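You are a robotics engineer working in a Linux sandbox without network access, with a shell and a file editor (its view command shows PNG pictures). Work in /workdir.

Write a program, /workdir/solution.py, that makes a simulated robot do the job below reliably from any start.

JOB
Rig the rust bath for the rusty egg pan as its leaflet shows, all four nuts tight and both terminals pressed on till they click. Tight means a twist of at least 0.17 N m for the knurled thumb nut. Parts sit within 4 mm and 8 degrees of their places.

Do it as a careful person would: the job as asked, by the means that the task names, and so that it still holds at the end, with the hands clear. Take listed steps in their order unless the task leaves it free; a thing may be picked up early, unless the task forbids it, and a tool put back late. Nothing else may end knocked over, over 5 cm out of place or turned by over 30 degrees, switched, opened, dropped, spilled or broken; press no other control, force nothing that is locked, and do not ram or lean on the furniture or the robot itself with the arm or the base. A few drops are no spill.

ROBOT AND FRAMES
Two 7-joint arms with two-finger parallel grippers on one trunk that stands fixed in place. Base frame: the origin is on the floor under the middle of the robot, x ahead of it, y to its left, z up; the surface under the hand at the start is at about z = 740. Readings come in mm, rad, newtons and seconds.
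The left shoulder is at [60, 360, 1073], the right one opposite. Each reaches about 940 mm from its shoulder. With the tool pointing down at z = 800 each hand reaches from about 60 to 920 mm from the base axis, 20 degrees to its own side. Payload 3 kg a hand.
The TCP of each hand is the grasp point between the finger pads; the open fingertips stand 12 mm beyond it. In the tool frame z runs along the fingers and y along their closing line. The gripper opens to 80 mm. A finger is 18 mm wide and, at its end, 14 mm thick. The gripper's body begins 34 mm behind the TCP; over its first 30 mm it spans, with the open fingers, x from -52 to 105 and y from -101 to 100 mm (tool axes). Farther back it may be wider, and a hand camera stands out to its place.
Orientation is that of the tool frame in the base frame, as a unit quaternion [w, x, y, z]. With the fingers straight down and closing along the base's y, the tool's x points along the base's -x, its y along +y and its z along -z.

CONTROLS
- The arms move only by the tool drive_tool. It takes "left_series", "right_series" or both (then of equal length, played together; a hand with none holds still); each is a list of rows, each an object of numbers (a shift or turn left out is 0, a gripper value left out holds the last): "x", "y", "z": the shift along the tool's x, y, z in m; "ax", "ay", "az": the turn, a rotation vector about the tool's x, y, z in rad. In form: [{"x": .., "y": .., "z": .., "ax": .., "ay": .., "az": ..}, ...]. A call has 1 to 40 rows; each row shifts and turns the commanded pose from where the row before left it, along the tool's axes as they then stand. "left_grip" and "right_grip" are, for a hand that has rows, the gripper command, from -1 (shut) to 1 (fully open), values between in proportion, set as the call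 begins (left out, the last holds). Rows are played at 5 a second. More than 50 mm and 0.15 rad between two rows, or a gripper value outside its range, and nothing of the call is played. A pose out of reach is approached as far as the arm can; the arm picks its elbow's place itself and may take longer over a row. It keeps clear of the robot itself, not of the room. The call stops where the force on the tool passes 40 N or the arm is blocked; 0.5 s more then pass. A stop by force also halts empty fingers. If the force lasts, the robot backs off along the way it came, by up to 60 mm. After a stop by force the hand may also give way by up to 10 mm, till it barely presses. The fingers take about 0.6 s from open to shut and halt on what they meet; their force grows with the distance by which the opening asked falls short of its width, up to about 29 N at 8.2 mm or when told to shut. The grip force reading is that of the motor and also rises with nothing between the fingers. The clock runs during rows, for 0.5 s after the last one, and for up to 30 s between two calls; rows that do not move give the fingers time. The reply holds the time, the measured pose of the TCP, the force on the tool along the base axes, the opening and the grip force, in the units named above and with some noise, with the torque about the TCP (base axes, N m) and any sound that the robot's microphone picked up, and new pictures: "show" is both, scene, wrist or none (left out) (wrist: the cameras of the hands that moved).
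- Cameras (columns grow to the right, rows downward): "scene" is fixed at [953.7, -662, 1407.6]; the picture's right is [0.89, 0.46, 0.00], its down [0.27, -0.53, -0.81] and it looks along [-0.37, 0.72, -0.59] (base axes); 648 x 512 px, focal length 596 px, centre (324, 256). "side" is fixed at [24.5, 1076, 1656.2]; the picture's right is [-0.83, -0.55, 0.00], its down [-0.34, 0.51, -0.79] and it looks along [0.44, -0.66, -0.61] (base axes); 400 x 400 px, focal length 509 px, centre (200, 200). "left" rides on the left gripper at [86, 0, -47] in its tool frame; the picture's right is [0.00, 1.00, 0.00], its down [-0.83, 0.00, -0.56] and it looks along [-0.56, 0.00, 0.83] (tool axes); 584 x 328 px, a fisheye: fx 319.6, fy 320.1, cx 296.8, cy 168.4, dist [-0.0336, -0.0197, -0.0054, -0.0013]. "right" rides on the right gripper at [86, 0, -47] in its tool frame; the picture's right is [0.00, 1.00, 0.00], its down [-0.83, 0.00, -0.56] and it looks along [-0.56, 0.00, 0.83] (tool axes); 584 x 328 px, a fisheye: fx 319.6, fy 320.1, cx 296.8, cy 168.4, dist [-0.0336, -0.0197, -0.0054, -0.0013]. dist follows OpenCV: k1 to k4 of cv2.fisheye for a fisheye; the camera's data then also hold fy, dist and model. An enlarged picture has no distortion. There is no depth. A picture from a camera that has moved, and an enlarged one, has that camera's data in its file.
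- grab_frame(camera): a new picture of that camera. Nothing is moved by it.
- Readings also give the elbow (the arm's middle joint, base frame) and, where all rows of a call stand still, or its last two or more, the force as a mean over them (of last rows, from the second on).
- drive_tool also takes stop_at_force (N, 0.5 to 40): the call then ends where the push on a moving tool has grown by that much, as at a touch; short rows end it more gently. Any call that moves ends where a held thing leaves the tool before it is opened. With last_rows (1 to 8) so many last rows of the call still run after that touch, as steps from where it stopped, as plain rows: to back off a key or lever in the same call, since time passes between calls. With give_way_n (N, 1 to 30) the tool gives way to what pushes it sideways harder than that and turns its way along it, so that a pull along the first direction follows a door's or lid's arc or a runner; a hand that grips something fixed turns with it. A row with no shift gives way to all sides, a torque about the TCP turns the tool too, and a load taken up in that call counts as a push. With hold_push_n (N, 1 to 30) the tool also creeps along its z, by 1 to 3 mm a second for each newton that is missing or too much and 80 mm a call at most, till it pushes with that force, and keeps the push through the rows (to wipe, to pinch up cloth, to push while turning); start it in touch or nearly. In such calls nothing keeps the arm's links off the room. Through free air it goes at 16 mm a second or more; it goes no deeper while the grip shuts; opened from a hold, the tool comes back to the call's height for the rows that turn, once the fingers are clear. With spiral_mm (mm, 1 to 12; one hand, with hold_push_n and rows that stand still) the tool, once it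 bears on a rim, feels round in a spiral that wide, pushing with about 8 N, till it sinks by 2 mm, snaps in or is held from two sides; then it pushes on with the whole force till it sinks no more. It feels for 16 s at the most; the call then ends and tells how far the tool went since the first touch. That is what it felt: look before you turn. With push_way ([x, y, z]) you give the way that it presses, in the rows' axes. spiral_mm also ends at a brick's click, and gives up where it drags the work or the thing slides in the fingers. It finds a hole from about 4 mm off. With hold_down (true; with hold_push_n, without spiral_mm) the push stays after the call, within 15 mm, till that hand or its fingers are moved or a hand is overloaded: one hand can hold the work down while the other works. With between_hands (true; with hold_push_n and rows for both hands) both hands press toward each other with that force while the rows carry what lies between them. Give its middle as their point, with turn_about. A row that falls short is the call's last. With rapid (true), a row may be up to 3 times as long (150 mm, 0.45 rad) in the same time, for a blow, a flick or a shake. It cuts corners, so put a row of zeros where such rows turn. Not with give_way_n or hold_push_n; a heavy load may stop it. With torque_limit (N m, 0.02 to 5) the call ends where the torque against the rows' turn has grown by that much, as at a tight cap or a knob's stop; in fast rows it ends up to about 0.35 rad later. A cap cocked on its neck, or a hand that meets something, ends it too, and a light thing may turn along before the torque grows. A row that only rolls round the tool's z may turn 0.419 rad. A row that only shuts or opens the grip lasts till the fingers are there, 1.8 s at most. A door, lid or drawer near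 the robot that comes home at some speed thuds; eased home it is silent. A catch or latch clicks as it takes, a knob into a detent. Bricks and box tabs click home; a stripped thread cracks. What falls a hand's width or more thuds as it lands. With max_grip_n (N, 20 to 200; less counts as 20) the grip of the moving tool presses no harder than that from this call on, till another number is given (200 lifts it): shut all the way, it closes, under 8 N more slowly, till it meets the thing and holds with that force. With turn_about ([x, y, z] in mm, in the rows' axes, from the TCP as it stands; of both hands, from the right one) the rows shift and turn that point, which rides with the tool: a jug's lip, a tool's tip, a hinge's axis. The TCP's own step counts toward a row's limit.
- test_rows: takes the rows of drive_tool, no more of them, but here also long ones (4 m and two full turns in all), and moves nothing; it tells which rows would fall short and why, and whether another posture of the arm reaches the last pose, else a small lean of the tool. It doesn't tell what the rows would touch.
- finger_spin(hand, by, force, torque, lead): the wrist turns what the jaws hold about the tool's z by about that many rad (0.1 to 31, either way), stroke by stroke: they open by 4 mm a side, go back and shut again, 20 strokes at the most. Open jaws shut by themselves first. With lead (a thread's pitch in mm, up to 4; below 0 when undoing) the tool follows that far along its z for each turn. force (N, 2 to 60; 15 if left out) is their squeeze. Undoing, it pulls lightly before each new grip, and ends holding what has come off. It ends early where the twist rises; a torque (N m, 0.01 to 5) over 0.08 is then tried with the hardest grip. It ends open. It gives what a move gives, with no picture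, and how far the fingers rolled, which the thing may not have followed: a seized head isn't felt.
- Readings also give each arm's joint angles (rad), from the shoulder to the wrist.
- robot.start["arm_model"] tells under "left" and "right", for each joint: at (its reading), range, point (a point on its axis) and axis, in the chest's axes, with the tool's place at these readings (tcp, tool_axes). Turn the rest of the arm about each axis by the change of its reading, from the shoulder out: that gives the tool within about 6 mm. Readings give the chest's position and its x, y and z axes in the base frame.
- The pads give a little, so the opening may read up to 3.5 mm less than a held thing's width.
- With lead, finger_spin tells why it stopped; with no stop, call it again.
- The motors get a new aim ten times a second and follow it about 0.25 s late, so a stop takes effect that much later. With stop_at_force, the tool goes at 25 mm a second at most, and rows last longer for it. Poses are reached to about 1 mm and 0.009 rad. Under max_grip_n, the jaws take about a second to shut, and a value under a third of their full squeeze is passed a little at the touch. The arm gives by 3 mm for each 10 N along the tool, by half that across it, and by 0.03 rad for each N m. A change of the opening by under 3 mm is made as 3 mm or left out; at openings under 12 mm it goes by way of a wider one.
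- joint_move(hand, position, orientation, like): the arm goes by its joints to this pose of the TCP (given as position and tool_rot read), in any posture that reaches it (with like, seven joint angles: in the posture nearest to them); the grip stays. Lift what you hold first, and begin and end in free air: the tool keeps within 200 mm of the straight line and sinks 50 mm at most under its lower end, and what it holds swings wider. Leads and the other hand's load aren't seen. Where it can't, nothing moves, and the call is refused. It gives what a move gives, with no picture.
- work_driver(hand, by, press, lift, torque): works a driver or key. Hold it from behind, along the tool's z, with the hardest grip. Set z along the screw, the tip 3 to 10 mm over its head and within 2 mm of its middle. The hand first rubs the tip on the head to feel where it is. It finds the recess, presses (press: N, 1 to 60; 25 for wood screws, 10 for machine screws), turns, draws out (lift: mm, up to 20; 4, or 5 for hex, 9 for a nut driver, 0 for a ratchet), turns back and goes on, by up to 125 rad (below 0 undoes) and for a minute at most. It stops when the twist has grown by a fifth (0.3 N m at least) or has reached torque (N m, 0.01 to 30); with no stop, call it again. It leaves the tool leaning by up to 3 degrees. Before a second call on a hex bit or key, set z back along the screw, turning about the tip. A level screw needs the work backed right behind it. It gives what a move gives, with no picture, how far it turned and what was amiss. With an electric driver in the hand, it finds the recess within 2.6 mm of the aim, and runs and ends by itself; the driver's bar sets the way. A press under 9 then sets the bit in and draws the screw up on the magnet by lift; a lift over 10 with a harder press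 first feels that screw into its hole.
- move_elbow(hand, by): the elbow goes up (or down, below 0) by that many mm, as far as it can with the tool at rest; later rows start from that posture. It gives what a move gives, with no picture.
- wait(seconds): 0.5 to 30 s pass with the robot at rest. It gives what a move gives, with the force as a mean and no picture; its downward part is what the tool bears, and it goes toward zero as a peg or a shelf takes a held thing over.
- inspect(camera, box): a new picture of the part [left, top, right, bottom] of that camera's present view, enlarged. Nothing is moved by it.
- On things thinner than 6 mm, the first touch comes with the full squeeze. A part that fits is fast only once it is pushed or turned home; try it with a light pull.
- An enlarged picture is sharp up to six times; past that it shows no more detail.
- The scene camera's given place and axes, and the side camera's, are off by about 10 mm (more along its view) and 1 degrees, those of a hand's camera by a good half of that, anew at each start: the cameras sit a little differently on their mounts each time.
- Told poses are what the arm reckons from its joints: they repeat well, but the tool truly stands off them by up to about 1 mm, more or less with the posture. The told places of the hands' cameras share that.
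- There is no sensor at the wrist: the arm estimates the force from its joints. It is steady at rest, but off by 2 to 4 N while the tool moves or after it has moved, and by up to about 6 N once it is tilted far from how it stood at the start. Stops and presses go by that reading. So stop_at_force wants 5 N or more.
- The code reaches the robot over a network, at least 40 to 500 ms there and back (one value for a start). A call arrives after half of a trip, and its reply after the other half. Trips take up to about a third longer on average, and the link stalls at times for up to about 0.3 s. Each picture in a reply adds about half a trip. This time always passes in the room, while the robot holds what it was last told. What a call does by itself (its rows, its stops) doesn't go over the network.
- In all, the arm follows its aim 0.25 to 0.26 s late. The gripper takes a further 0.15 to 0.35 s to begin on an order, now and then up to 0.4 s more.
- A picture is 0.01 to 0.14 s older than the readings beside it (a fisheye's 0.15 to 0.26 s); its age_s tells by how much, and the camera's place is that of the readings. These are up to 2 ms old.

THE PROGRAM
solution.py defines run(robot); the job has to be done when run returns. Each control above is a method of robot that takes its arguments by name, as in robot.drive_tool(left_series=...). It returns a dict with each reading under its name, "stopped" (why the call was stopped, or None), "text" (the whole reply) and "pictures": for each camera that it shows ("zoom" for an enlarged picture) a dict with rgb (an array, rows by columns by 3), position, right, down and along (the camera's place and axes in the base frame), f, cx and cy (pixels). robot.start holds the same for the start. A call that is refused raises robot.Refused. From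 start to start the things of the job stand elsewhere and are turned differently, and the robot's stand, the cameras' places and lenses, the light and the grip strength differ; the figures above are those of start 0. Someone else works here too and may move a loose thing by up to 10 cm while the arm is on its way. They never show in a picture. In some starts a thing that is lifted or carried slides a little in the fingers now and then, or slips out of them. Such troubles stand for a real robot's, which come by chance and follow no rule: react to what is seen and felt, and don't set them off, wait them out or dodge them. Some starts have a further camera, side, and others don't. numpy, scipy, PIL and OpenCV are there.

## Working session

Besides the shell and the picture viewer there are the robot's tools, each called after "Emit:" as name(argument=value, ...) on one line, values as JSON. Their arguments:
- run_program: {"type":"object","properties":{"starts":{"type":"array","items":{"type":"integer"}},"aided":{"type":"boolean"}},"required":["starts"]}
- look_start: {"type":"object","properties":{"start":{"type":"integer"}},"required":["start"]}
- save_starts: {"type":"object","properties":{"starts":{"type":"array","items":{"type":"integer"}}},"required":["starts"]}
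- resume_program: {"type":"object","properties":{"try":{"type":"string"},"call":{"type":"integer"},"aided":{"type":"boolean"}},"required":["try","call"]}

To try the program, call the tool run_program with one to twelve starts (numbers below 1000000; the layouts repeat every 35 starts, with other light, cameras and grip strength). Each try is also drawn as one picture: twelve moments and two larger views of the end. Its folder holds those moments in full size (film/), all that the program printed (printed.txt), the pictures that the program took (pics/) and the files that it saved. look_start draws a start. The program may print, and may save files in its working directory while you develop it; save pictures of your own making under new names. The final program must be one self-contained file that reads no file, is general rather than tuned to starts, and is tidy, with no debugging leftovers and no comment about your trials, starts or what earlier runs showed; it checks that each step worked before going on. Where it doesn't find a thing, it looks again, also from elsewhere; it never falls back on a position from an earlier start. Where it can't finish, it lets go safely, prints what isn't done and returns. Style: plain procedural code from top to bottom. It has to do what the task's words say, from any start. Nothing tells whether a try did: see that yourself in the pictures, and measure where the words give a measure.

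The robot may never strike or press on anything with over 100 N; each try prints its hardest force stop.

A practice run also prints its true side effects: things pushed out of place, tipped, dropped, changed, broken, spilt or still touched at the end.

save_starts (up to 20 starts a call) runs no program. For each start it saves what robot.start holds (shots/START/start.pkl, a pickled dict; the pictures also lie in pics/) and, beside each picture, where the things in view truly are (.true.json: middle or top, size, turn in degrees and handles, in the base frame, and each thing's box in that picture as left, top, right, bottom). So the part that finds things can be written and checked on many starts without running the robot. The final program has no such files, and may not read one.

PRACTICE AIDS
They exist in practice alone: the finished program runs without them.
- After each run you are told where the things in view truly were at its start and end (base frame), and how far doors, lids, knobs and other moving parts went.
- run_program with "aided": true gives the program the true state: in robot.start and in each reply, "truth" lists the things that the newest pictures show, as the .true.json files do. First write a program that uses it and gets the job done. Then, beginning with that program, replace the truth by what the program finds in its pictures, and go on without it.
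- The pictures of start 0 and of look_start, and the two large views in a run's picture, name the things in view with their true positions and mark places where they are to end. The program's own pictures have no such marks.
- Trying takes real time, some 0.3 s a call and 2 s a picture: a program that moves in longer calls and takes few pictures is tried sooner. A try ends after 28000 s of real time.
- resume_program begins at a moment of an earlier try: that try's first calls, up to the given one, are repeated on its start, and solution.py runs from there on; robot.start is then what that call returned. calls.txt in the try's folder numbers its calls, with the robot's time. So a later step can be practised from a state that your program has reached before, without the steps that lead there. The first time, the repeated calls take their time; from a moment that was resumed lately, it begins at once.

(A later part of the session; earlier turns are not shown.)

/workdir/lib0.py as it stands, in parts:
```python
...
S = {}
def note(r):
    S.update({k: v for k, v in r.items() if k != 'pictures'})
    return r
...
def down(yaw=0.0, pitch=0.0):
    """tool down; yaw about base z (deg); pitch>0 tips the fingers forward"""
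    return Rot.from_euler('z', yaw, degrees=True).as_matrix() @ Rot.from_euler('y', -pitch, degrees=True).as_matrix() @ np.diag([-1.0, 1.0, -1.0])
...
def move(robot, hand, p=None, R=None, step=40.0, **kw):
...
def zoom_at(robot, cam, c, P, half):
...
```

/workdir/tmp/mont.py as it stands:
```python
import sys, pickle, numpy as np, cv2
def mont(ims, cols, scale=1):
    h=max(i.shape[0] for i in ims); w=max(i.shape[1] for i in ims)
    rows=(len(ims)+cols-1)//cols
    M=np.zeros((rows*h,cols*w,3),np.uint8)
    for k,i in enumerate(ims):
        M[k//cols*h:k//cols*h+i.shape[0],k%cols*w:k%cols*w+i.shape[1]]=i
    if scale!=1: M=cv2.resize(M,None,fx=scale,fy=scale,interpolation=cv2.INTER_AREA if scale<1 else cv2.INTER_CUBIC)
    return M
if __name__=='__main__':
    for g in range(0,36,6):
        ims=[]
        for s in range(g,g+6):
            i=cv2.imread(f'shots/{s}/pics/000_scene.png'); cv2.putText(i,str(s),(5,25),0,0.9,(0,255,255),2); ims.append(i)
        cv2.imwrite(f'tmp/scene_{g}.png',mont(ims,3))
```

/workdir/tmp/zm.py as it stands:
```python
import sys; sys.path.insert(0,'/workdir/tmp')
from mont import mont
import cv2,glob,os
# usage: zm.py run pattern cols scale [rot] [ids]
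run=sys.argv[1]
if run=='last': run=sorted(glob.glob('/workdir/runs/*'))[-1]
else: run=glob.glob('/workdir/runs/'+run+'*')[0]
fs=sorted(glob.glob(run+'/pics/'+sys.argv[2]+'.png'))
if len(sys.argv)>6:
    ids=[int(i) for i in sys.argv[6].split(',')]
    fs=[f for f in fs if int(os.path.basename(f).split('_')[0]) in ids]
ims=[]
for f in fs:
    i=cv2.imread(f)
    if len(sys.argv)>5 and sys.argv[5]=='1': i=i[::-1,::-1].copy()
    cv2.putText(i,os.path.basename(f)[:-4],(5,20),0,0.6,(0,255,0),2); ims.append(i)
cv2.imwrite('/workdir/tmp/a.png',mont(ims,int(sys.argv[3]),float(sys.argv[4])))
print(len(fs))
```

View /workdir/tmp/a.png

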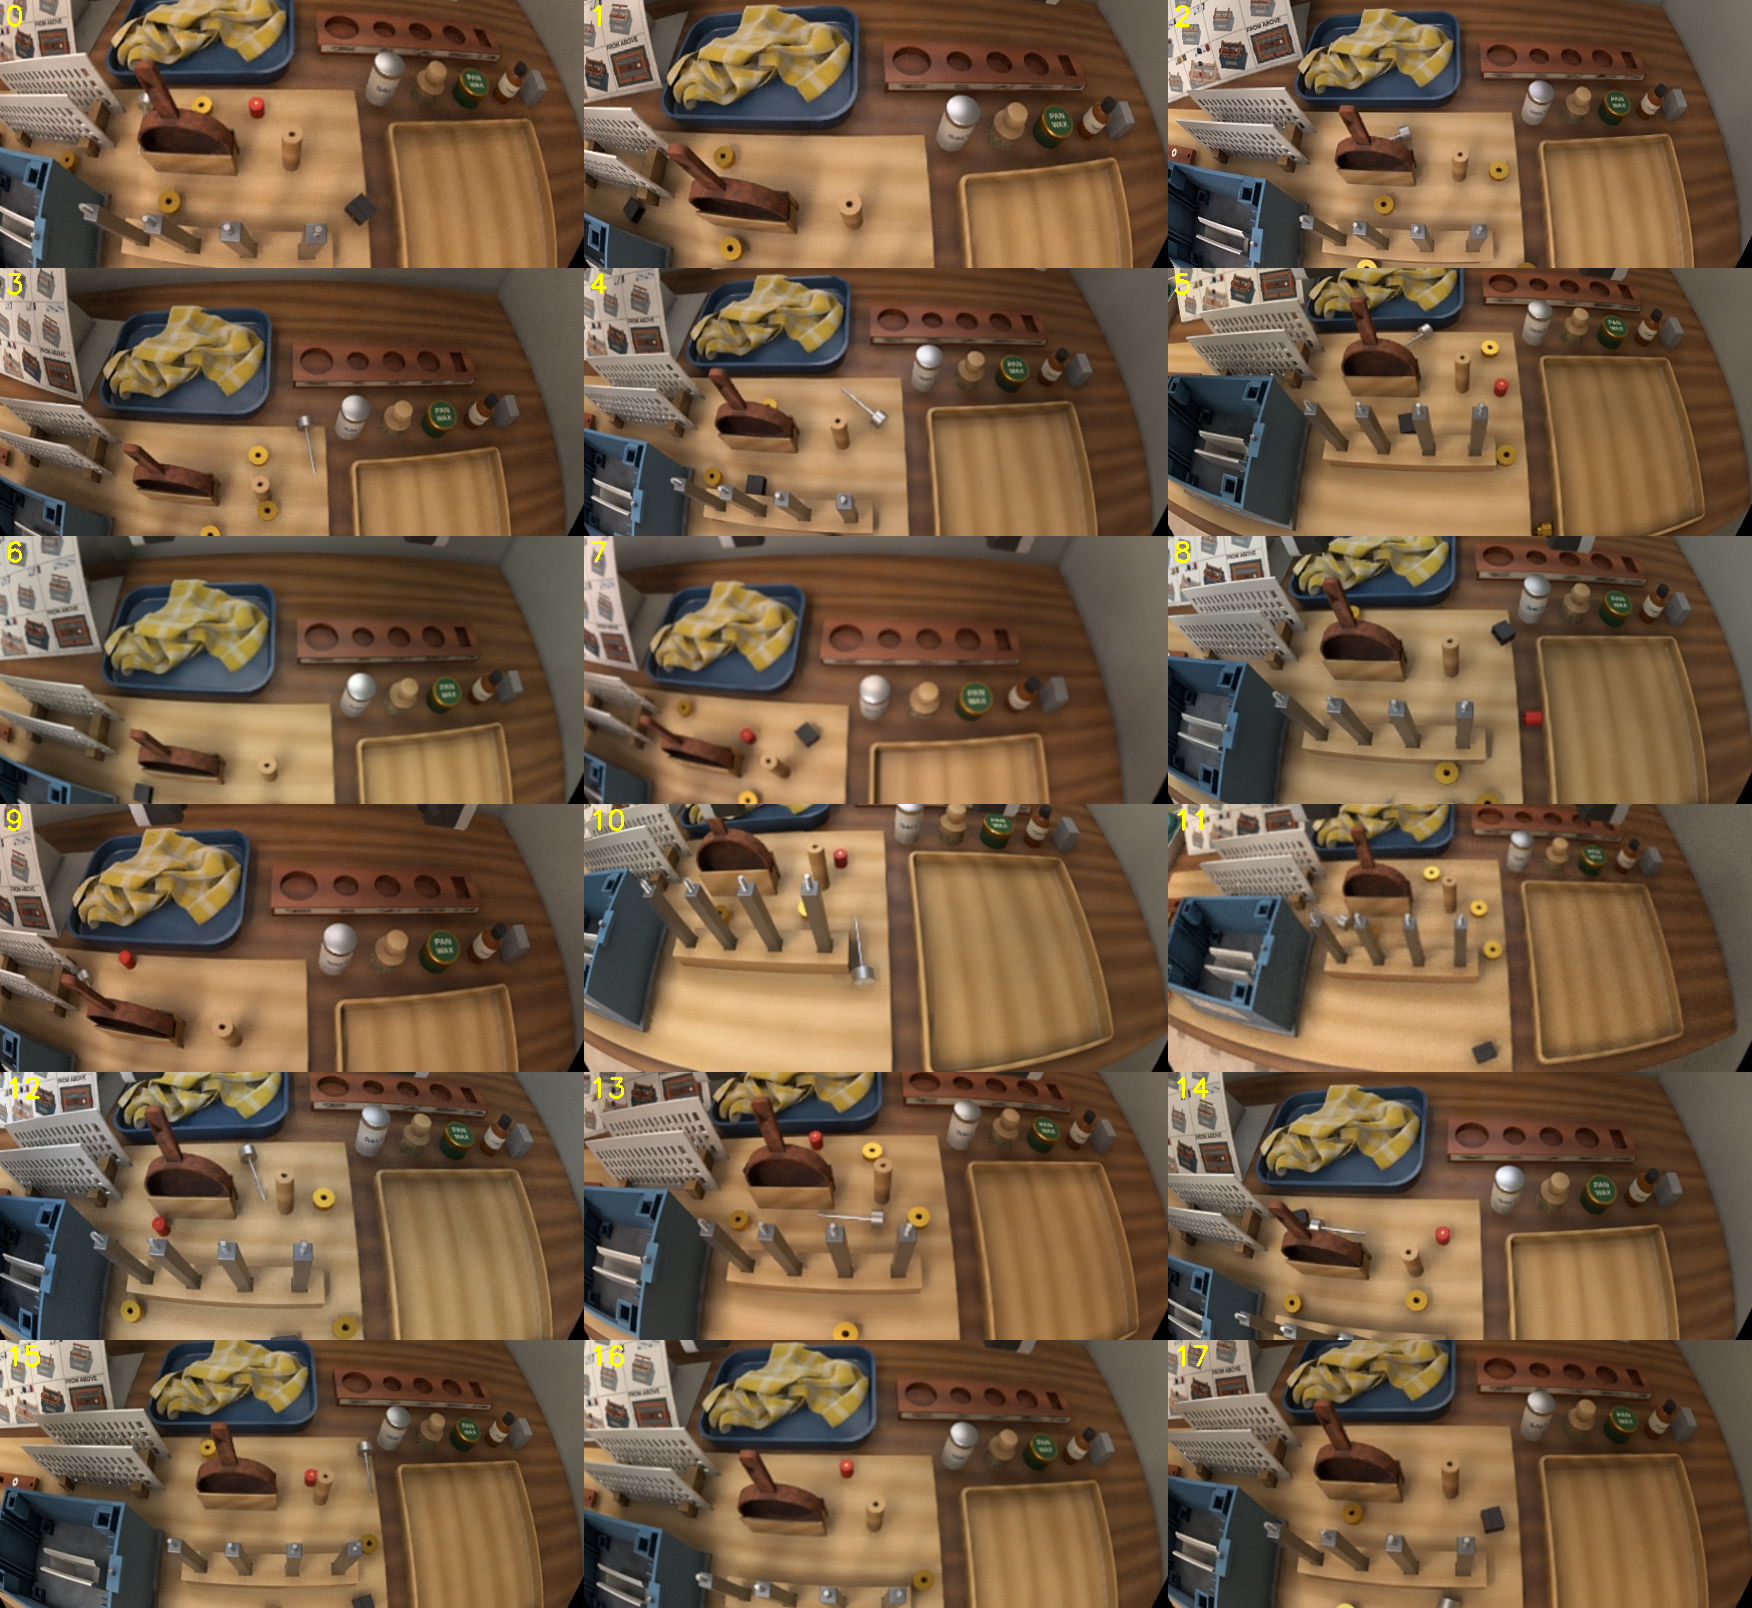

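```bash
cd /workdir; cat >> lib0.py <<'E'
def look_pose(P, dist, yaw, pitch):
    """TCP so that the camera's axis meets P at dist"""
    R = down(yaw, pitch)
    cam = np.asarray(P, float) - dist * (R @ np.array([-0.563, 0, 0.8265]))
    return cam - R @ np.array([86, 0, -47.0]), R
def shot(robot, hand, P, dist, yaw, pitch, half):
    p, R = look_pose(P, dist, yaw, pitch)
    r = move(robot, hand, p, R)
    note(robot.wait(seconds=0.5))
    c = robot.grab_frame(camera=hand)['pictures'][hand]
    return c, zoom_at(robot, hand, c, P, half)
E
cat lib0.py > solution.py; cat >> solution.py <<'E'
def run(robot):
    note(robot.start)
    move(robot,'right',[583,-324,1100],down())
    T=np.array([530,105,860.])
    c,z=shot(robot,'left',T,260,0,-30,135)
    for d in ((-55,-90),(-55,90),(55,-90),(55,90),(0,110),(0,-110)):
        zoom_at(robot,'left',c,T+[d[0],d[1],0],45)
    zoom_at(robot,'left',c,T-[0,0,100],70)
    c,z=shot(robot,'left',T,260,0,0,135)
    for d in ((-55,-90),(-55,90),(55,-90),(55,90),(0,110),(0,-110)):
        zoom_at(robot,'left',c,T+[d[0],d[1],0],45)
    c,z=shot(robot,'left',T,260,-80,-5,135)
    zoom_at(robot,'left',c,T+[0,-100,-30],80)
    c,z=shot(robot,'left',T,260,-40,-15,135)
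    c,z=shot(robot,'left',T,260,40,-15,135)
    L=np.array([530,380,768.])
    c,z=shot(robot,'left',L,300,0,-30,135)
    for d in ((107,110),(107,0),(107,-80),(44,0),(44,90),(-100,59)):
        zoom_at(robot,'left',c,L+[d[0],d[1],0],35)
    c,z=shot(robot,'left',L,280,0,0,135)
    zoom_at(robot,'left',c,L+[44,0,0],30)
    c,z=shot(robot,'left',L,280,-70,0,135)
E
```

```text
(no output)
```

Emit:
run_program(starts=[2])

```text
start 2: the program ran to its end; ended at 30 s after 54 calls; force stops 0; side effects: none; picture: runs/005_start2/film.png
truly, at the start (base frame, mm): plastic screen middle [658.0, 105.0, 814.0], turned -90.0 degrees; plastic screen middle [713.0, 105.0, 814.0], turned -90.0 degrees; steel anode middle [545.0, -80.0, 825.0], turned -90.0 degrees; steel anode middle [545.0, -135.0, 825.0], turned -90.0 degrees; steel anode middle [545.0, -190.0, 825.0], turned -90.0 degrees; steel anode middle [545.0, -245.0, 825.0], turned -90.0 degrees; rusty egg pan middle [650.0, -120.0, 840.0], turned -90.0 degrees; wooden bridge middle [637.0, 380.0, 772.0], turned -90.0 degrees; short copper link middle [430.0, 380.0, 767.0], turned -90.0 degrees; short copper link middle [478.0, 380.0, 767.0], turned -90.0 degrees; long copper link middle [526.0, 380.0, 767.0], turned -90.0 degrees; copper terminal link middle [574.0, 380.0, 775.0], turned -90.0 degrees; stem thermometer middle [696.0, -120.0, 764.0], turned 23.0 degrees; knurled thumb nut middle [651.0, -284.0, 760.0], turned 114.0 degrees; knurled thumb nut middle [511.0, -113.0, 760.0], turned 2.0 degrees; knurled thumb nut middle [601.0, -130.0, 760.0], turned -31.0 degrees
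truly, at the end (base frame, mm): plastic screen middle [658.0, 105.0, 814.0], turned -90.0 degrees; plastic screen middle [713.0, 105.0, 814.0], turned -90.0 degrees; steel anode middle [545.0, -80.0, 825.0], turned -90.0 degrees; steel anode middle [545.0, -135.0, 825.0], turned -90.0 degrees; steel anode middle [545.0, -190.0, 825.0], turned -90.0 degrees; steel anode middle [545.0, -245.0, 825.0], turned -90.0 degrees; rusty egg pan middle [650.0, -120.0, 840.0], turned -90.0 degrees; wooden bridge middle [637.0, 380.0, 772.0], turned -90.0 degrees; short copper link middle [430.0, 380.0, 767.0], turned -90.0 degrees; short copper link middle [478.0, 380.0, 767.0], turned -90.0 degrees; long copper link middle [526.0, 380.0, 767.0], turned -90.0 degrees; copper terminal link middle [574.0, 380.0, 775.0], turned -90.0 degrees; stem thermometer middle [696.0, -120.0, 764.0], turned 23.0 degrees; knurled thumb nut middle [651.0, -284.0, 760.0], turned 114.0 degrees; knurled thumb nut middle [511.0, -113.0, 760.0], turned 2.0 degrees; knurled thumb nut middle [601.0, -130.0, 760.0], turned -31.0 degrees
; it has an f, cx and cy of its own
zoom [118, 116, 220, 218] 4.58 times; it has an f, cx and cy of its own
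zoom [234, 98, 359, 223] 4.52 times; it has an f, cx and cy of its own
move left [ 469.6  105.  1027.9] -> [ 469.6  104.8 1027.8] rot err [0.004 0.    0.   ] None F [2.6, -0.1, -0.3] t 6.3
zoom [131, 1, 464, 328] 1.37 times; it has an f, cx and cy of its own
zoom [122, 50, 238, 165] 3.85 times; it has an f, cx and cy of its own
zoom [358, 50, 473, 165] 3.85 times; it has an f, cx and cy of its own
zoom [156, 168, 249, 262] 5.33 times; it has an f, cx and cy of its own
zoom [346, 169, 439, 262] 5.31 times; it has an f, cx and cy of its own
zoom [374, 116, 476, 218] 4.57 times; it has an f, cx and cy of its own
zoom [119, 116, 221, 218] 4.60 times; it has an f, cx and cy of its own
move left [ 522.1  149.8 1032.5] -> [ 522.7  150.3 1032.9] rot err [-0.    -0.004  0.004] None F [0.7, 0.7, -1.4] t 11.0
zoom [128, 1, 460, 328] 1.37 times; it has an f, cx and cy of its own
zoom [204, 159, 353, 309] 3.50 times; it has an f, cx and cy of its own
move left [ 518.6  114.6 1037.8] -> [ 518.9  113.8 1037.6] rot err [-0.003  0.004 -0.003] None F [1.9, 2.9, -1.5] t 14.1
zoom [129, 1, 462, 328] 1.37 times; it has an f, cx and cy of its own
move left [ 518.6   95.4 1037.8] -> [ 518.5   95.6 1037.9] rot err [ 0.002 -0.003 -0.001] None F [0.6, 0.5, -0.7] t 18.1
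zoom [131, 0, 463, 328] 1.37 times; it has an f, cx and cy of its own
move left [558.7 380.  983.5] -> [557.6 380.4 982.5] rot err [0.004 0.    0.001] None F [0.6, 0.9, -0.9] t 21.6
zoom [152, 23, 441, 312] 1.69 times; it has an f, cx and cy of its own
zoom [370, 237, 435, 302] 6.82 times; it has an f, cx and cy of its own
zoom [262, 240, 331, 309] 6.82 times; it has an f, cx and cy of its own
zoom [185, 238, 252, 305] 6.82 times; it has an f, cx and cy of its own
zoom [260, 177, 334, 250] 6.82 times; it has an f, cx and cy of its own
zoom [353, 177, 424, 247] 6.82 times; it has an f, cx and cy of its own
zoom [322, 28, 394, 99] 6.74 times; it has an f, cx and cy of its own
move left [458.4 380.  952.4] -> [458.9 380.1 952.5] rot err [-0.002  0.006  0.   ] None F [2.4, 0.5, -0.5] t 25.0
zoom [143, 14, 451, 322] 1.54 times; it has an f, cx and cy of its own
zoom [266, 175, 328, 237] 6.82 times; it has an f, cx and cy of its own
move left [505.5 447.3 952.4] -> [505.9 447.3 951.8] rot err [ 0.001 -0.006  0.001] None F [0.0, -1.3, -0.5] t 29.0
zoom [140, 12, 449, 321] 1.53 times; it has an f, cx and cy of its own
```

```bash
cd /workdir; ls runs/005*/pics/*zoom.png | xargs -n1 basename | tr '\n' ' '; python3 tmp/zm.py last '*zoom' 4 0.8 1 5,6,7,8,9,10,11,12,16,27,28,32
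```

```text
005_zoom.png 006_zoom.png 007_zoom.png 008_zoom.png 009_zoom.png 010_zoom.png 011_zoom.png 012_zoom.png 017_zoom.png 018_zoom.png 019_zoom.png 020_zoom.png 021_zoom.png 022_zoom.png 023_zoom.png 028_zoom.png 029_zoom.png 033_zoom.png 038_zoom.png 042_zoom.png 043_zoom.png 044_zoom.png 045_zoom.png 046_zoom.png 048_zoom.png 049_zoom.png 053_zoom.png 054_zoom.png 059_zoom.png 9
```

View /workdir/tmp/a.png

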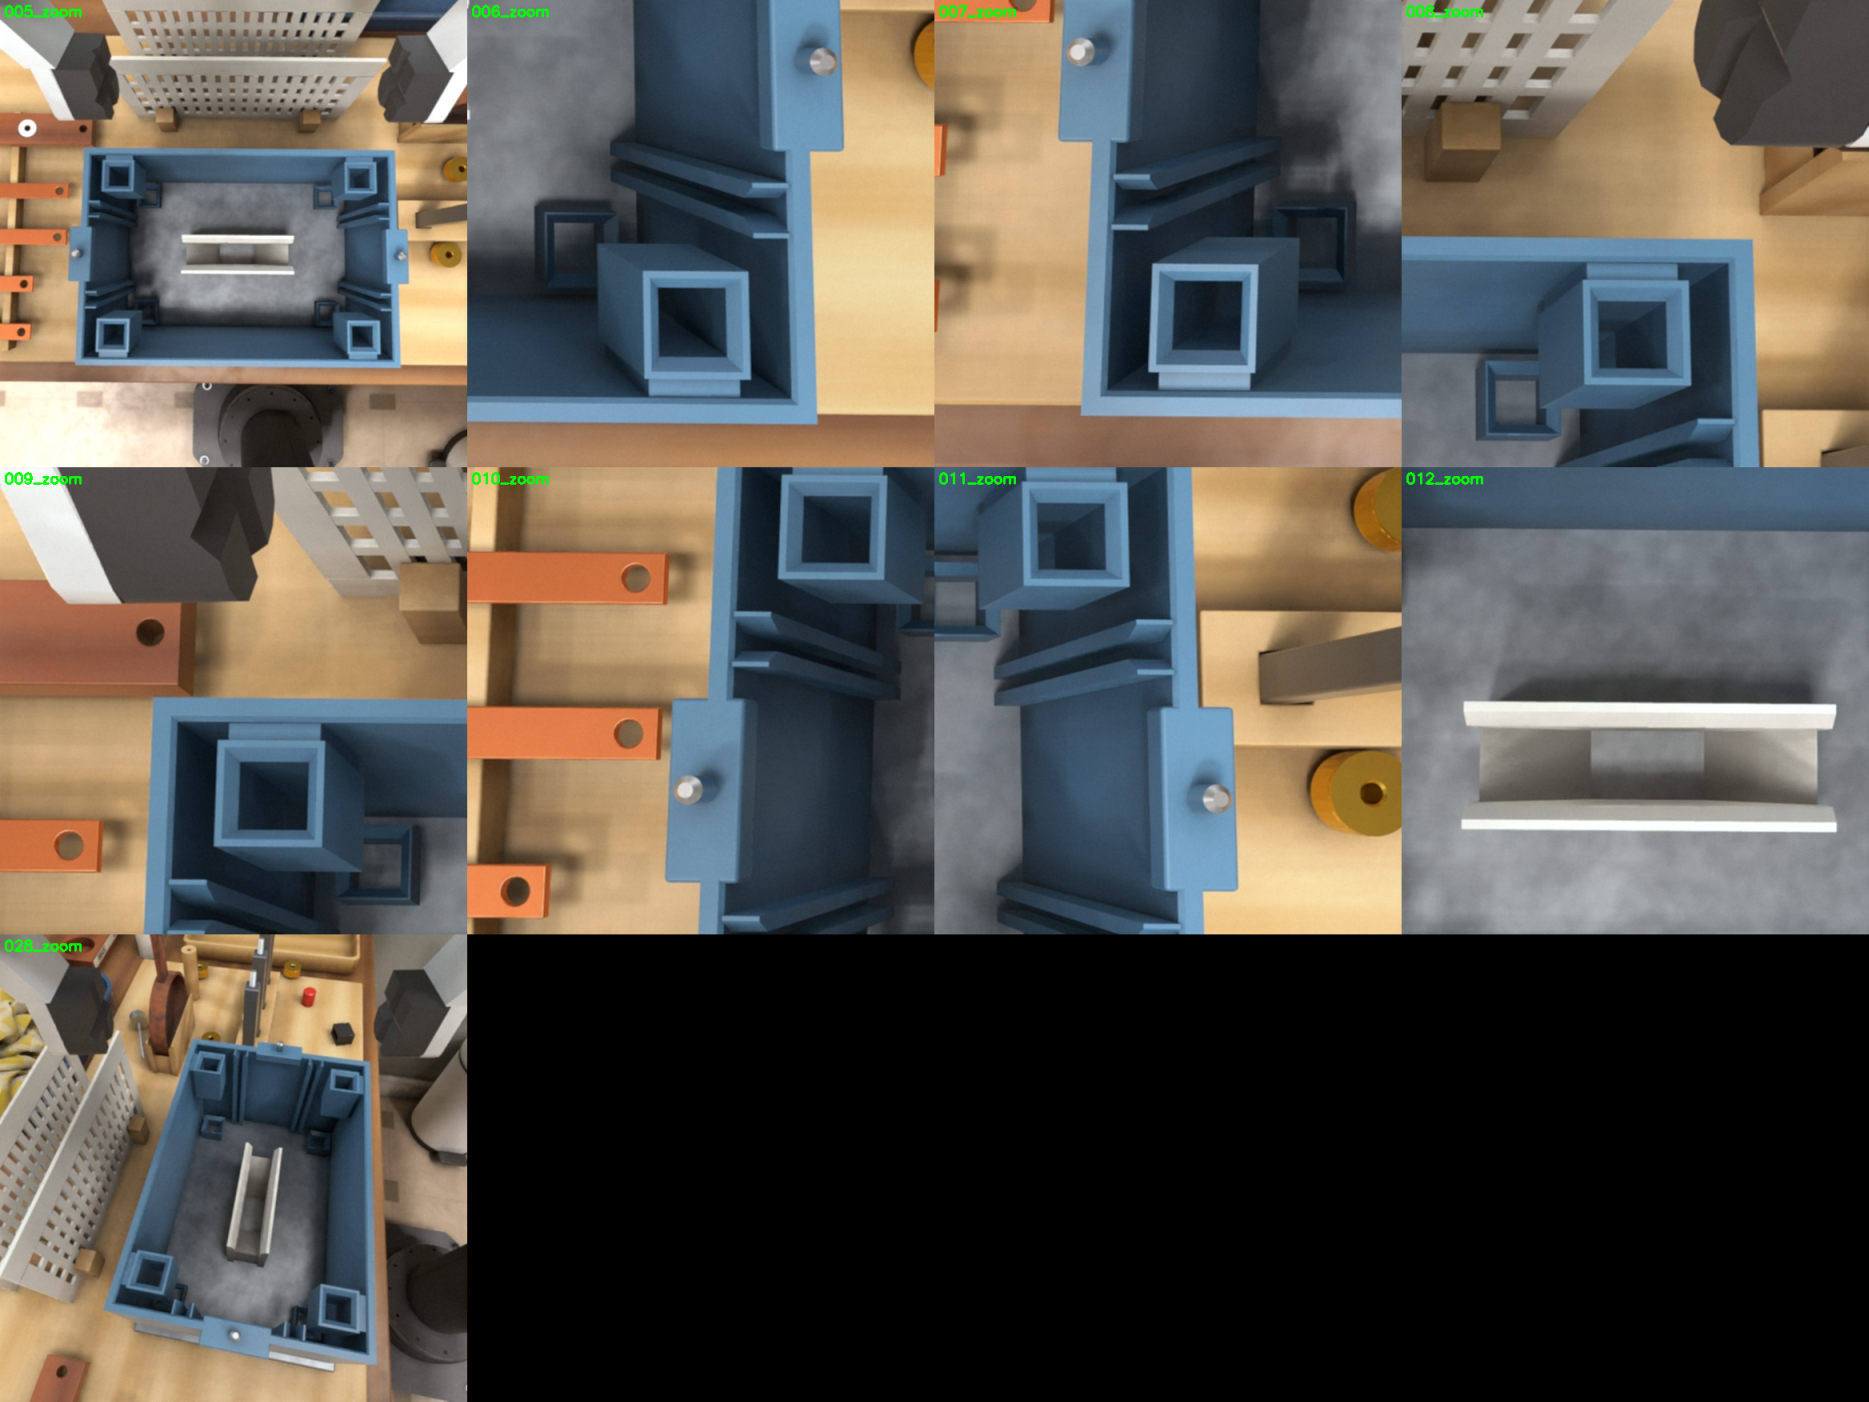

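```bash
cd /workdir; python3 tmp/zm.py last '*zoom' 4 0.7 1 17,29,42,43,44,45,46,48,49,53,54,59
```

```text
12
```

View /workdir/tmp/a.png

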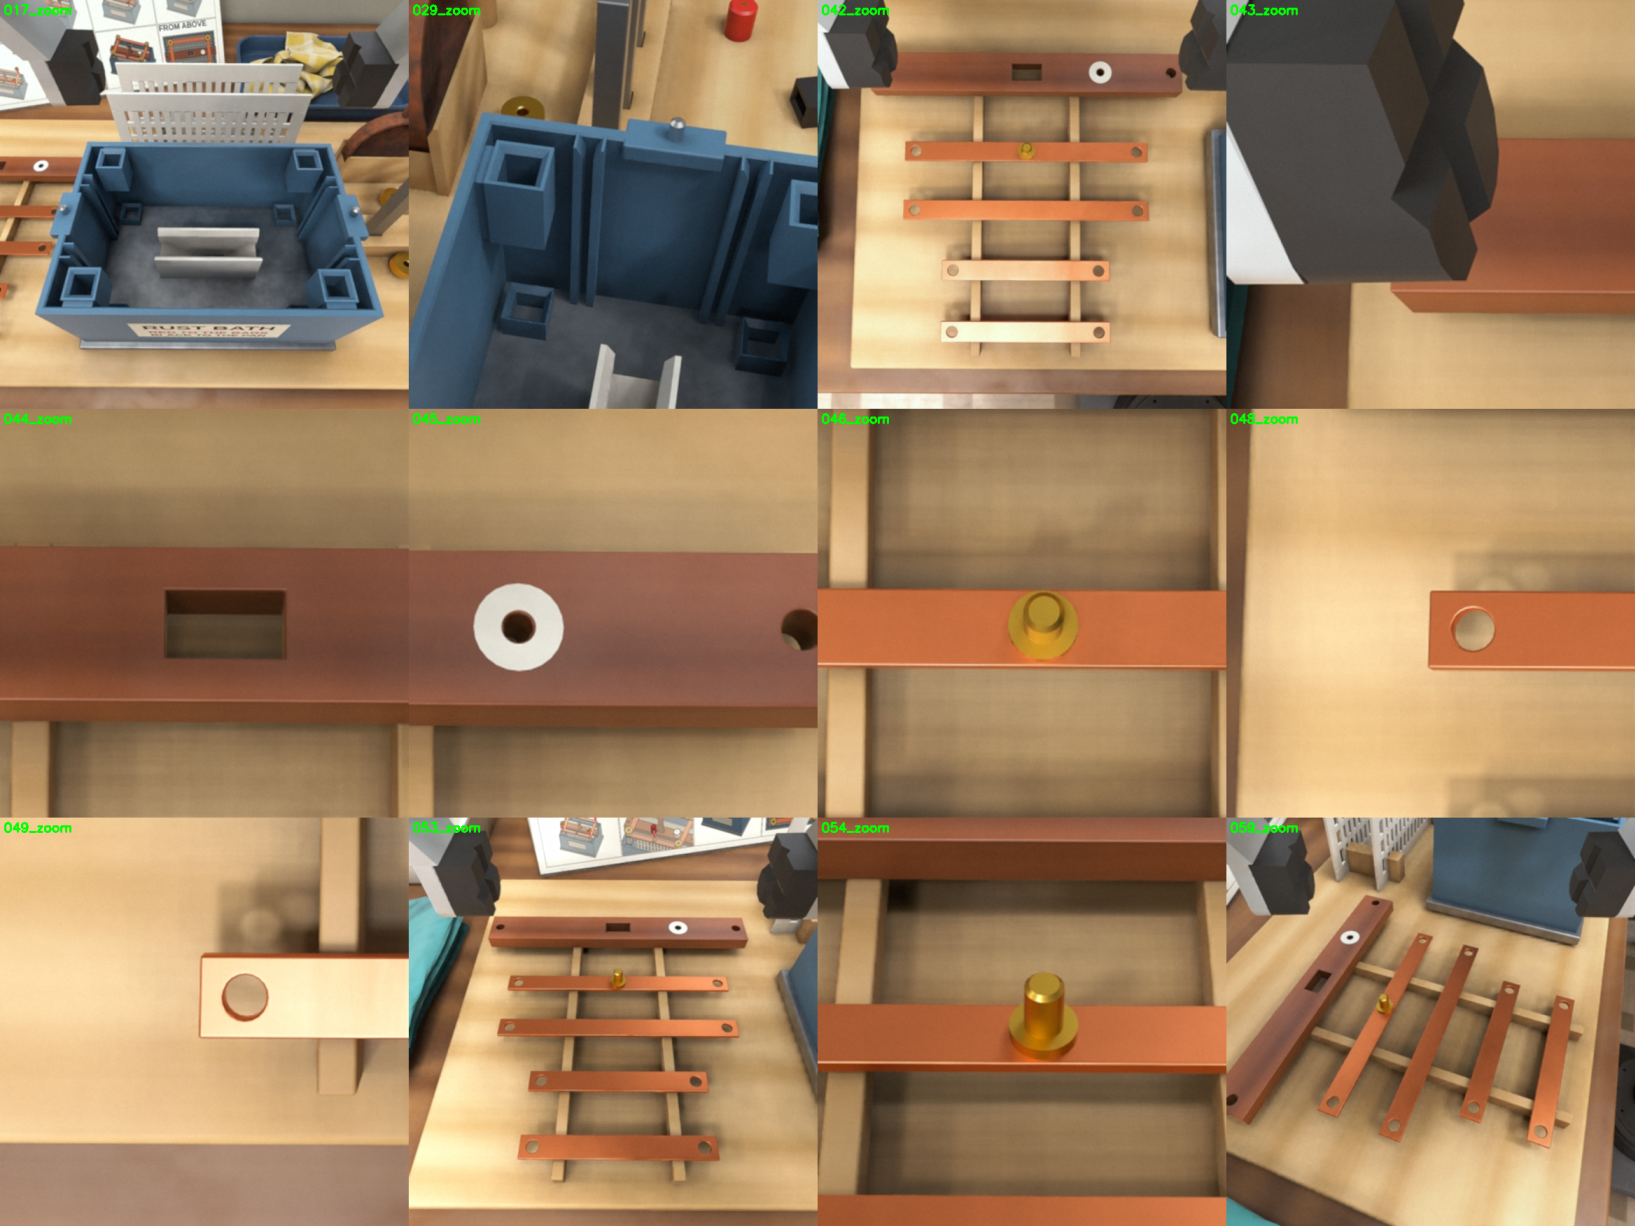

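```bash
cd /workdir; cat lib0.py > solution.py; cat >> solution.py <<'E'
def run(robot):
    note(robot.start)
    move(robot,'left',[500,424,1100],down())
    T=np.array([560,-170,780.])
    c,z=shot(robot,'right',T,400,0,-30,190)
    c,z=shot(robot,'right',T,380,0,0,190)
    zoom_at(robot,'right',c,[650,-120,840],100)
    zoom_at(robot,'right',c,[650,-120,910],30)
    zoom_at(robot,'right',c,[545,-190,890],20)
    zoom_at(robot,'right',c,[511,-113,760],20)
    zoom_at(robot,'right',c,[650,-230,780],45)
    c,z=shot(robot,'right',[650,-120,840],280,70,0,100)
    zoom_at(robot,'right',c,[650,-120,910],30)
    zoom_at(robot,'right',c,[696,-120,764],50)
    c,z=shot(robot,'right',[470,-160,760],230,0,-10,100)
    c,z=shot(robot,'right',[680,105,820],300,60,0,140)
    r=move(robot,'right',[450,-350,1000],down(0,0),grip=0.)
    c=robot.grab_frame(camera='scene')['pictures']['scene']
    zoom_at(robot,'scene',c,[450,-350,1020],60)
    zoom_at(robot,'scene',c,[450,-350,1080],200)
    r=move(robot,'right',[450,-350,1000],down(50,0),grip=0.)
    zoom_at(robot,'scene',c,[450,-350,1020],60)
    r=move(robot,'right',[450,-350,1000],down(-40,0),grip=0.)
    zoom_at(robot,'scene',c,[450,-350,1020],60)
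    r=move(robot,'left',[700,230,1000],down(0,15),grip=-1)
    robot.wait(seconds=1)
    robot.inspect(camera='left',box=[360,245,440,325])
E
```

```text
(no output)
```

Emit:
run_program(starts=[2])

```text
start 2: the program ran to its end; ended at 35 s after 39 calls; force stops 0; side effects: none; picture: runs/006_start2/film.png
truly, at the start (base frame, mm): plastic screen middle [658.0, 105.0, 814.0], turned -90.0 degrees; plastic screen middle [713.0, 105.0, 814.0], turned -90.0 degrees; steel anode middle [545.0, -80.0, 825.0], turned -90.0 degrees; steel anode middle [545.0, -135.0, 825.0], turned -90.0 degrees; steel anode middle [545.0, -190.0, 825.0], turned -90.0 degrees; steel anode middle [545.0, -245.0, 825.0], turned -90.0 degrees; rusty egg pan middle [650.0, -120.0, 840.0], turned -90.0 degrees; wooden bridge middle [637.0, 380.0, 772.0], turned -90.0 degrees; short copper link middle [430.0, 380.0, 767.0], turned -90.0 degrees; short copper link middle [478.0, 380.0, 767.0], turned -90.0 degrees; long copper link middle [526.0, 380.0, 767.0], turned -90.0 degrees; copper terminal link middle [574.0, 380.0, 775.0], turned -90.0 degrees; stem thermometer middle [696.0, -120.0, 764.0], turned 23.0 degrees; knurled thumb nut middle [651.0, -284.0, 760.0], turned 114.0 degrees; knurled thumb nut middle [511.0, -113.0, 760.0], turned 2.0 degrees; knurled thumb nut middle [601.0, -130.0, 760.0], turned -31.0 degrees
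truly, at the end (base frame, mm): plastic screen middle [658.0, 105.0, 814.0], turned -90.0 degrees; plastic screen middle [713.0, 105.0, 814.0], turned -90.0 degrees; steel anode middle [545.0, -80.0, 825.0], turned -90.0 degrees; steel anode middle [545.0, -135.0, 825.0], turned -90.0 degrees; steel anode middle [545.0, -190.0, 825.0], turned -90.0 degrees; steel anode middle [545.0, -245.0, 825.0], turned -90.0 degrees; rusty egg pan middle [650.0, -120.0, 840.0], turned -90.0 degrees; wooden bridge middle [637.0, 380.0, 772.0], turned -90.0 degrees; short copper link middle [430.0, 380.0, 767.0], turned -90.0 degrees; short copper link middle [478.0, 380.0, 767.0], turned -90.0 degrees; long copper link middle [526.0, 380.0, 767.0], turned -90.0 degrees; copper terminal link middle [574.0, 380.0, 775.0], turned -90.0 degrees; stem thermometer middle [696.0, -120.0, 764.0], turned 23.0 degrees; knurled thumb nut middle [651.0, -284.0, 760.0], turned 114.0 degrees; knurled thumb nut middle [511.0, -113.0, 760.0], turned 2.0 degrees; knurled thumb nut middle [601.0, -130.0, 760.0], turned -31.0 degrees
move left [ 500.  424. 1100.] -> [ 500.2  424.3 1100.8] rot err [0.002 0.    0.   ] None F [1.0, -0.3, -0.1] t 1.8
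move right [ 581.2 -170.  1095.2] -> [ 581.1 -169.3 1095.6] rot err [ 0.    -0.004  0.   ] None F [-2.7, -1.1, 0.4] t 3.3
zoom [144, 16, 448, 319] 1.57 times; it has an f, cx and cy of its own
move right [ 432.1 -170.  1047.1] -> [ 432.7 -169.8 1047.1] rot err [-0.002  0.     0.   ] None F [-1.0, -2.3, 0.7] t 6.9
zoom [136, 7, 456, 327] 1.45 times; it has an f, cx and cy of its own
zoom [256, 175, 417, 328] 3.12 times; it has an f, cx and cy of its own
zoom [315, 276, 369, 328] 6.82 times; it has an f, cx and cy of its own
zoom [251, 200, 296, 245] 6.82 times; it has an f, cx and cy of its own
zoom [328, 106, 362, 140] 6.82 times; it has an f, cx and cy of its own
zoom [219, 189, 285, 254] 6.82 times; it has an f, cx and cy of its own
move right [ 625.5 -187.3 1024.4] -> [ 625.7 -187.8 1023.7] rot err [-0.003  0.005 -0.001] None F [-0.6, -0.8, -0.7] t 11.3
zoom [183, 56, 411, 284] 2.31 times; it has an f, cx and cy of its own
zoom [255, 183, 340, 268] 6.53 times; it has an f, cx and cy of its own
zoom [213, 98, 303, 188] 6.22 times; it has an f, cx and cy of its own
move right [ 452.  -160.   908.5] -> [ 451.6 -159.3  909.2] rot err [-0.002 -0.004  0.004] None F [-1.0, -0.8, -0.4] t 15.3
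zoom [157, 28, 434, 305] 1.79 times; it has an f, cx and cy of its own
move right [ 638.6   33.2 1021. ] -> [ 638.7   32.6 1020.8] rot err [ 0.     0.    -0.002] None F [-2.4, -1.7, -0.4] t 19.9
zoom [147, 19, 446, 318] 1.61 times; it has an f, cx and cy of its own
move right [ 450. -350. 1000.] -> [ 451.2 -349.9  999.7] rot err [0.    0.004 0.002] None F [-3.8, -2.3, 0.2] t 24.7
zoom [400, 318, 521, 439] 4.23 times; it has an f, cx and cy of its own
zoom [251, 118, 648, 512] 1.30 times; it has an f, cx and cy of its own
move right [ 450. -350. 1000.] -> [ 448.9 -350.2 1000.2] rot err [ 0.     0.004 -0.001] None F [0.1, -1.6, 1.0] t 27.8
zoom [400, 318, 521, 439] 4.23 times; it has an f, cx and cy of its own
move right [ 450. -350. 1000.] -> [ 450.5 -350.2  999.8] rot err [-0.005  0.004  0.004] None F [-1.5, -1.6, -0.6] t 31.1
zoom [400, 318, 521, 439] 4.23 times; it has an f, cx and cy of its own
move left [ 700.  230. 1000.] -> [700.2 229.6 999.3] rot err [-0.003 -0.001 -0.004] None F [0.3, -1.1, 0.8] t 33.5
```

```bash
cd /workdir; python3 tmp/zm.py last '*zoom' 5 0.6 1 
```

```text
17
```

View /workdir/tmp/a.png

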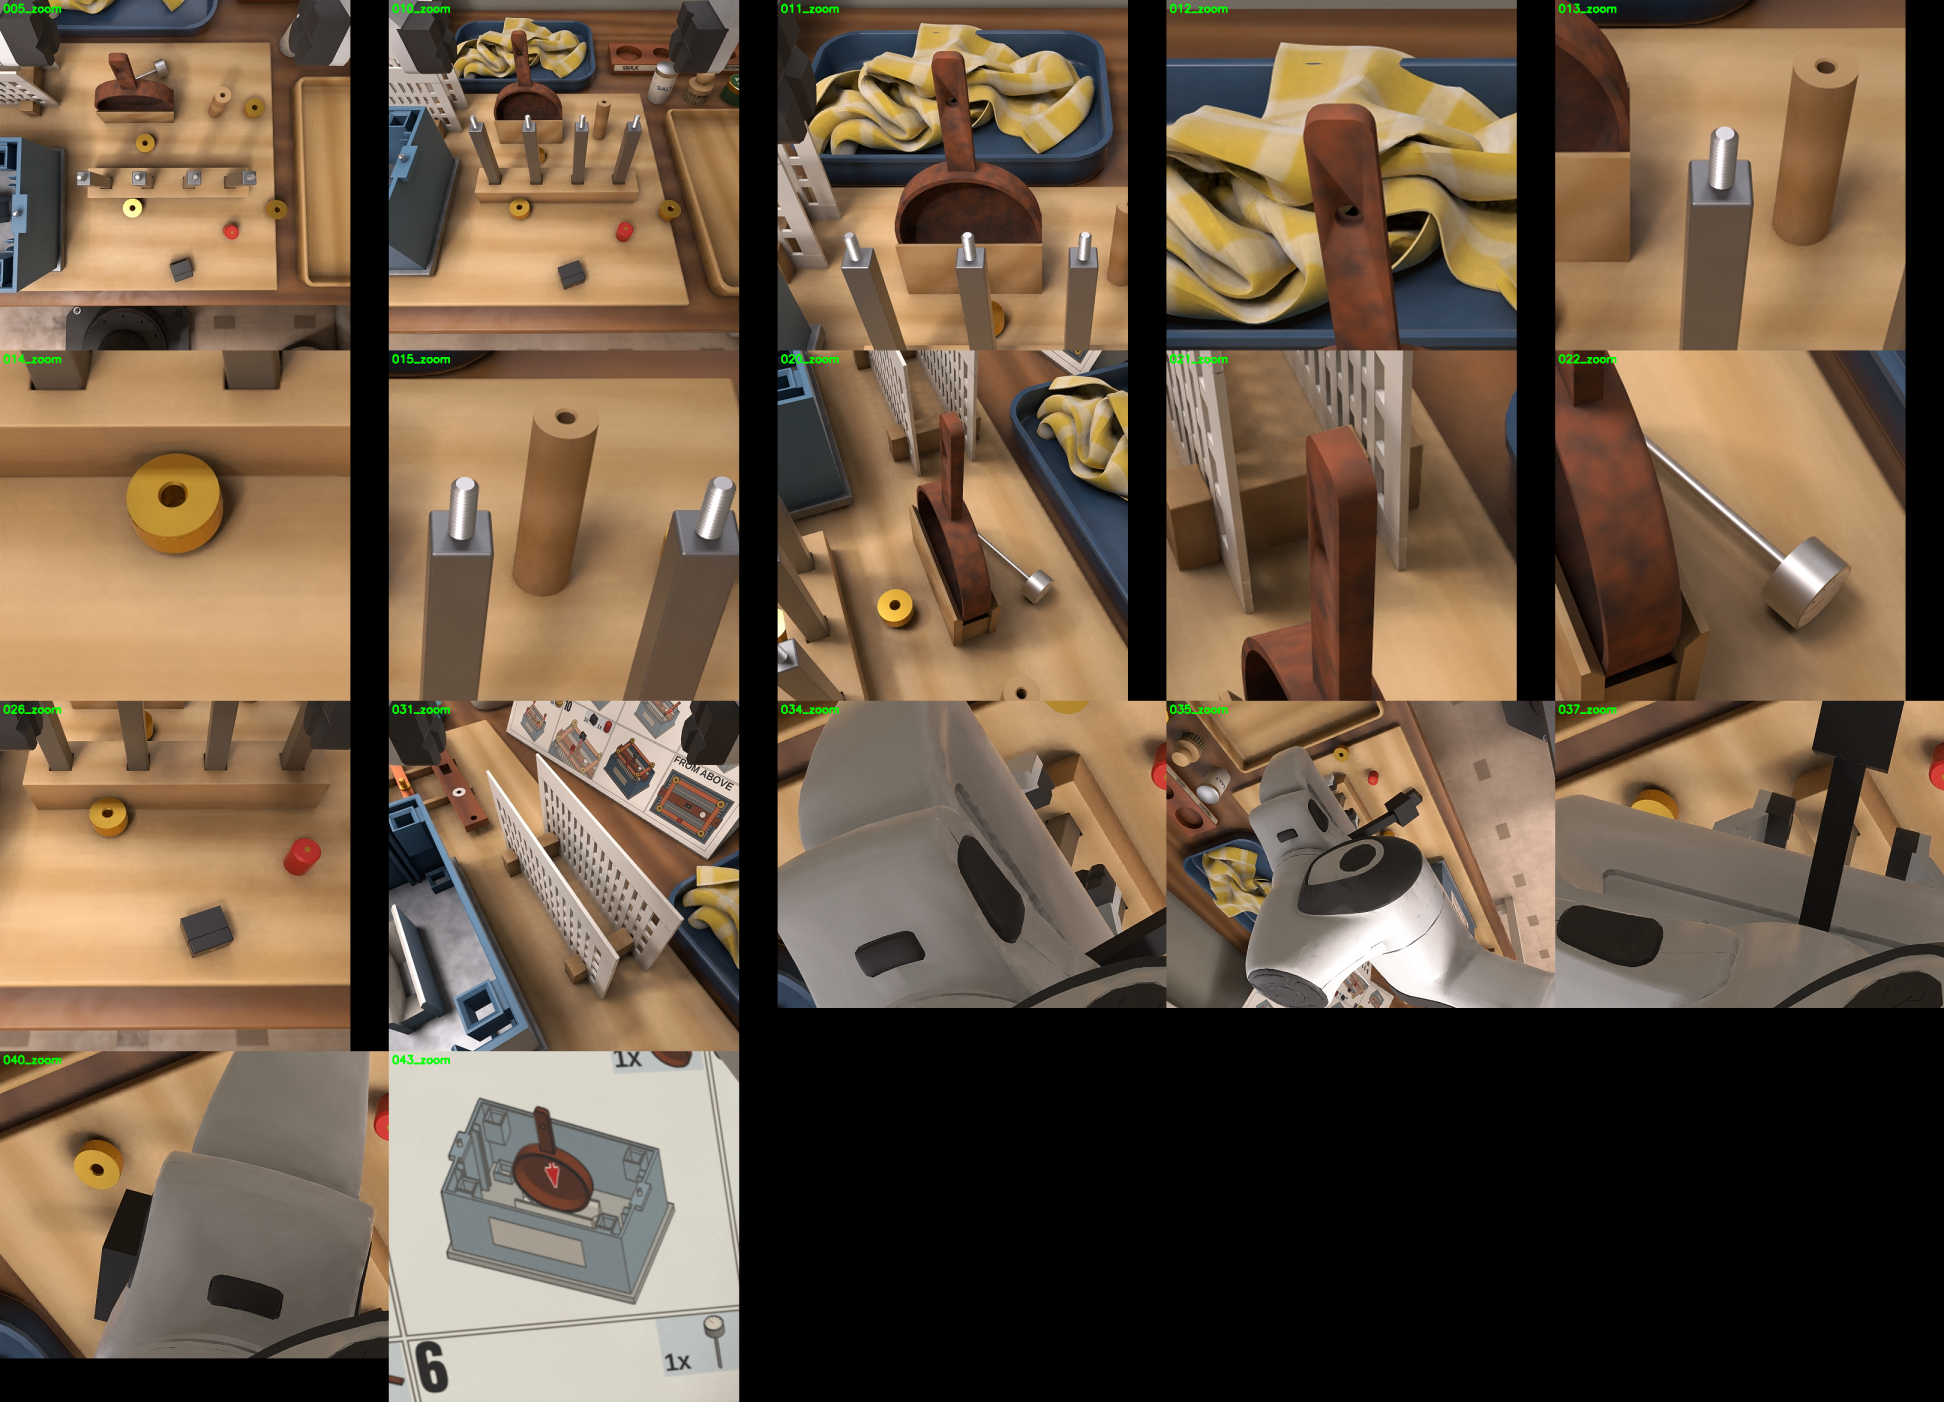

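```bash
cd /workdir; cat lib0.py > solution.py; cat >> solution.py <<'E'
def run(robot):
    note(robot.start)
    P=np.array([500,60,1000.])
    move(robot,'left',P,down(30,0))
    c,z=shot(robot,'right',P+[0,0,10],250,90,55,50)
    move(robot,'left',P,down(90,0))
    zoom_at(robot,'right',c,P+[0,0,10],60)
    move(robot,'left',P,down(90,0),grip=-1)
    robot.wait(seconds=1)
    zoom_at(robot,'right',c,P+[0,0,10],30)
    zoom_at(robot,'right',c,P+[0,0,50],110)
    move(robot,'left',P,down(0,0),grip=1)
    zoom_at(robot,'right',c,P+[0,-40,10],30)
    zoom_at(robot,'right',c,P+[-30,0,50],110)
    for k in range(4):
        r=note(robot.drive_tool(left_series=[{'x':0.0}])); print('zero',S['left_position'],S['left_tool_rot'],S['time_s'])
    for d in (0.0003,0.0003,0.0003,0.0003,-0.0003,-0.0003,-0.0003,-0.0003,0.001,0.001,-0.001,-0.001,0.02,-0.02,0.02,-0.02):
        r=note(robot.drive_tool(left_series=[{'y':d}])); print('y',d,S['left_position'],S['left_tool_rot'],S['left_ft_force'],S['time_s'])
    r=note(robot.wait(seconds=1));print('wait',S['left_position'],S['left_tool_rot'])
    r=note(robot.wait(seconds=2));print('wait',S['left_position'],S['left_tool_rot'])
    print(r['text'])
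    print(robot.test_rows(left_series=[{'az':3.0},{'az':-6.0}]))
    print(robot.test_rows(left_series=[{'z':0.1}]))
E
```

```text
(no output)
```

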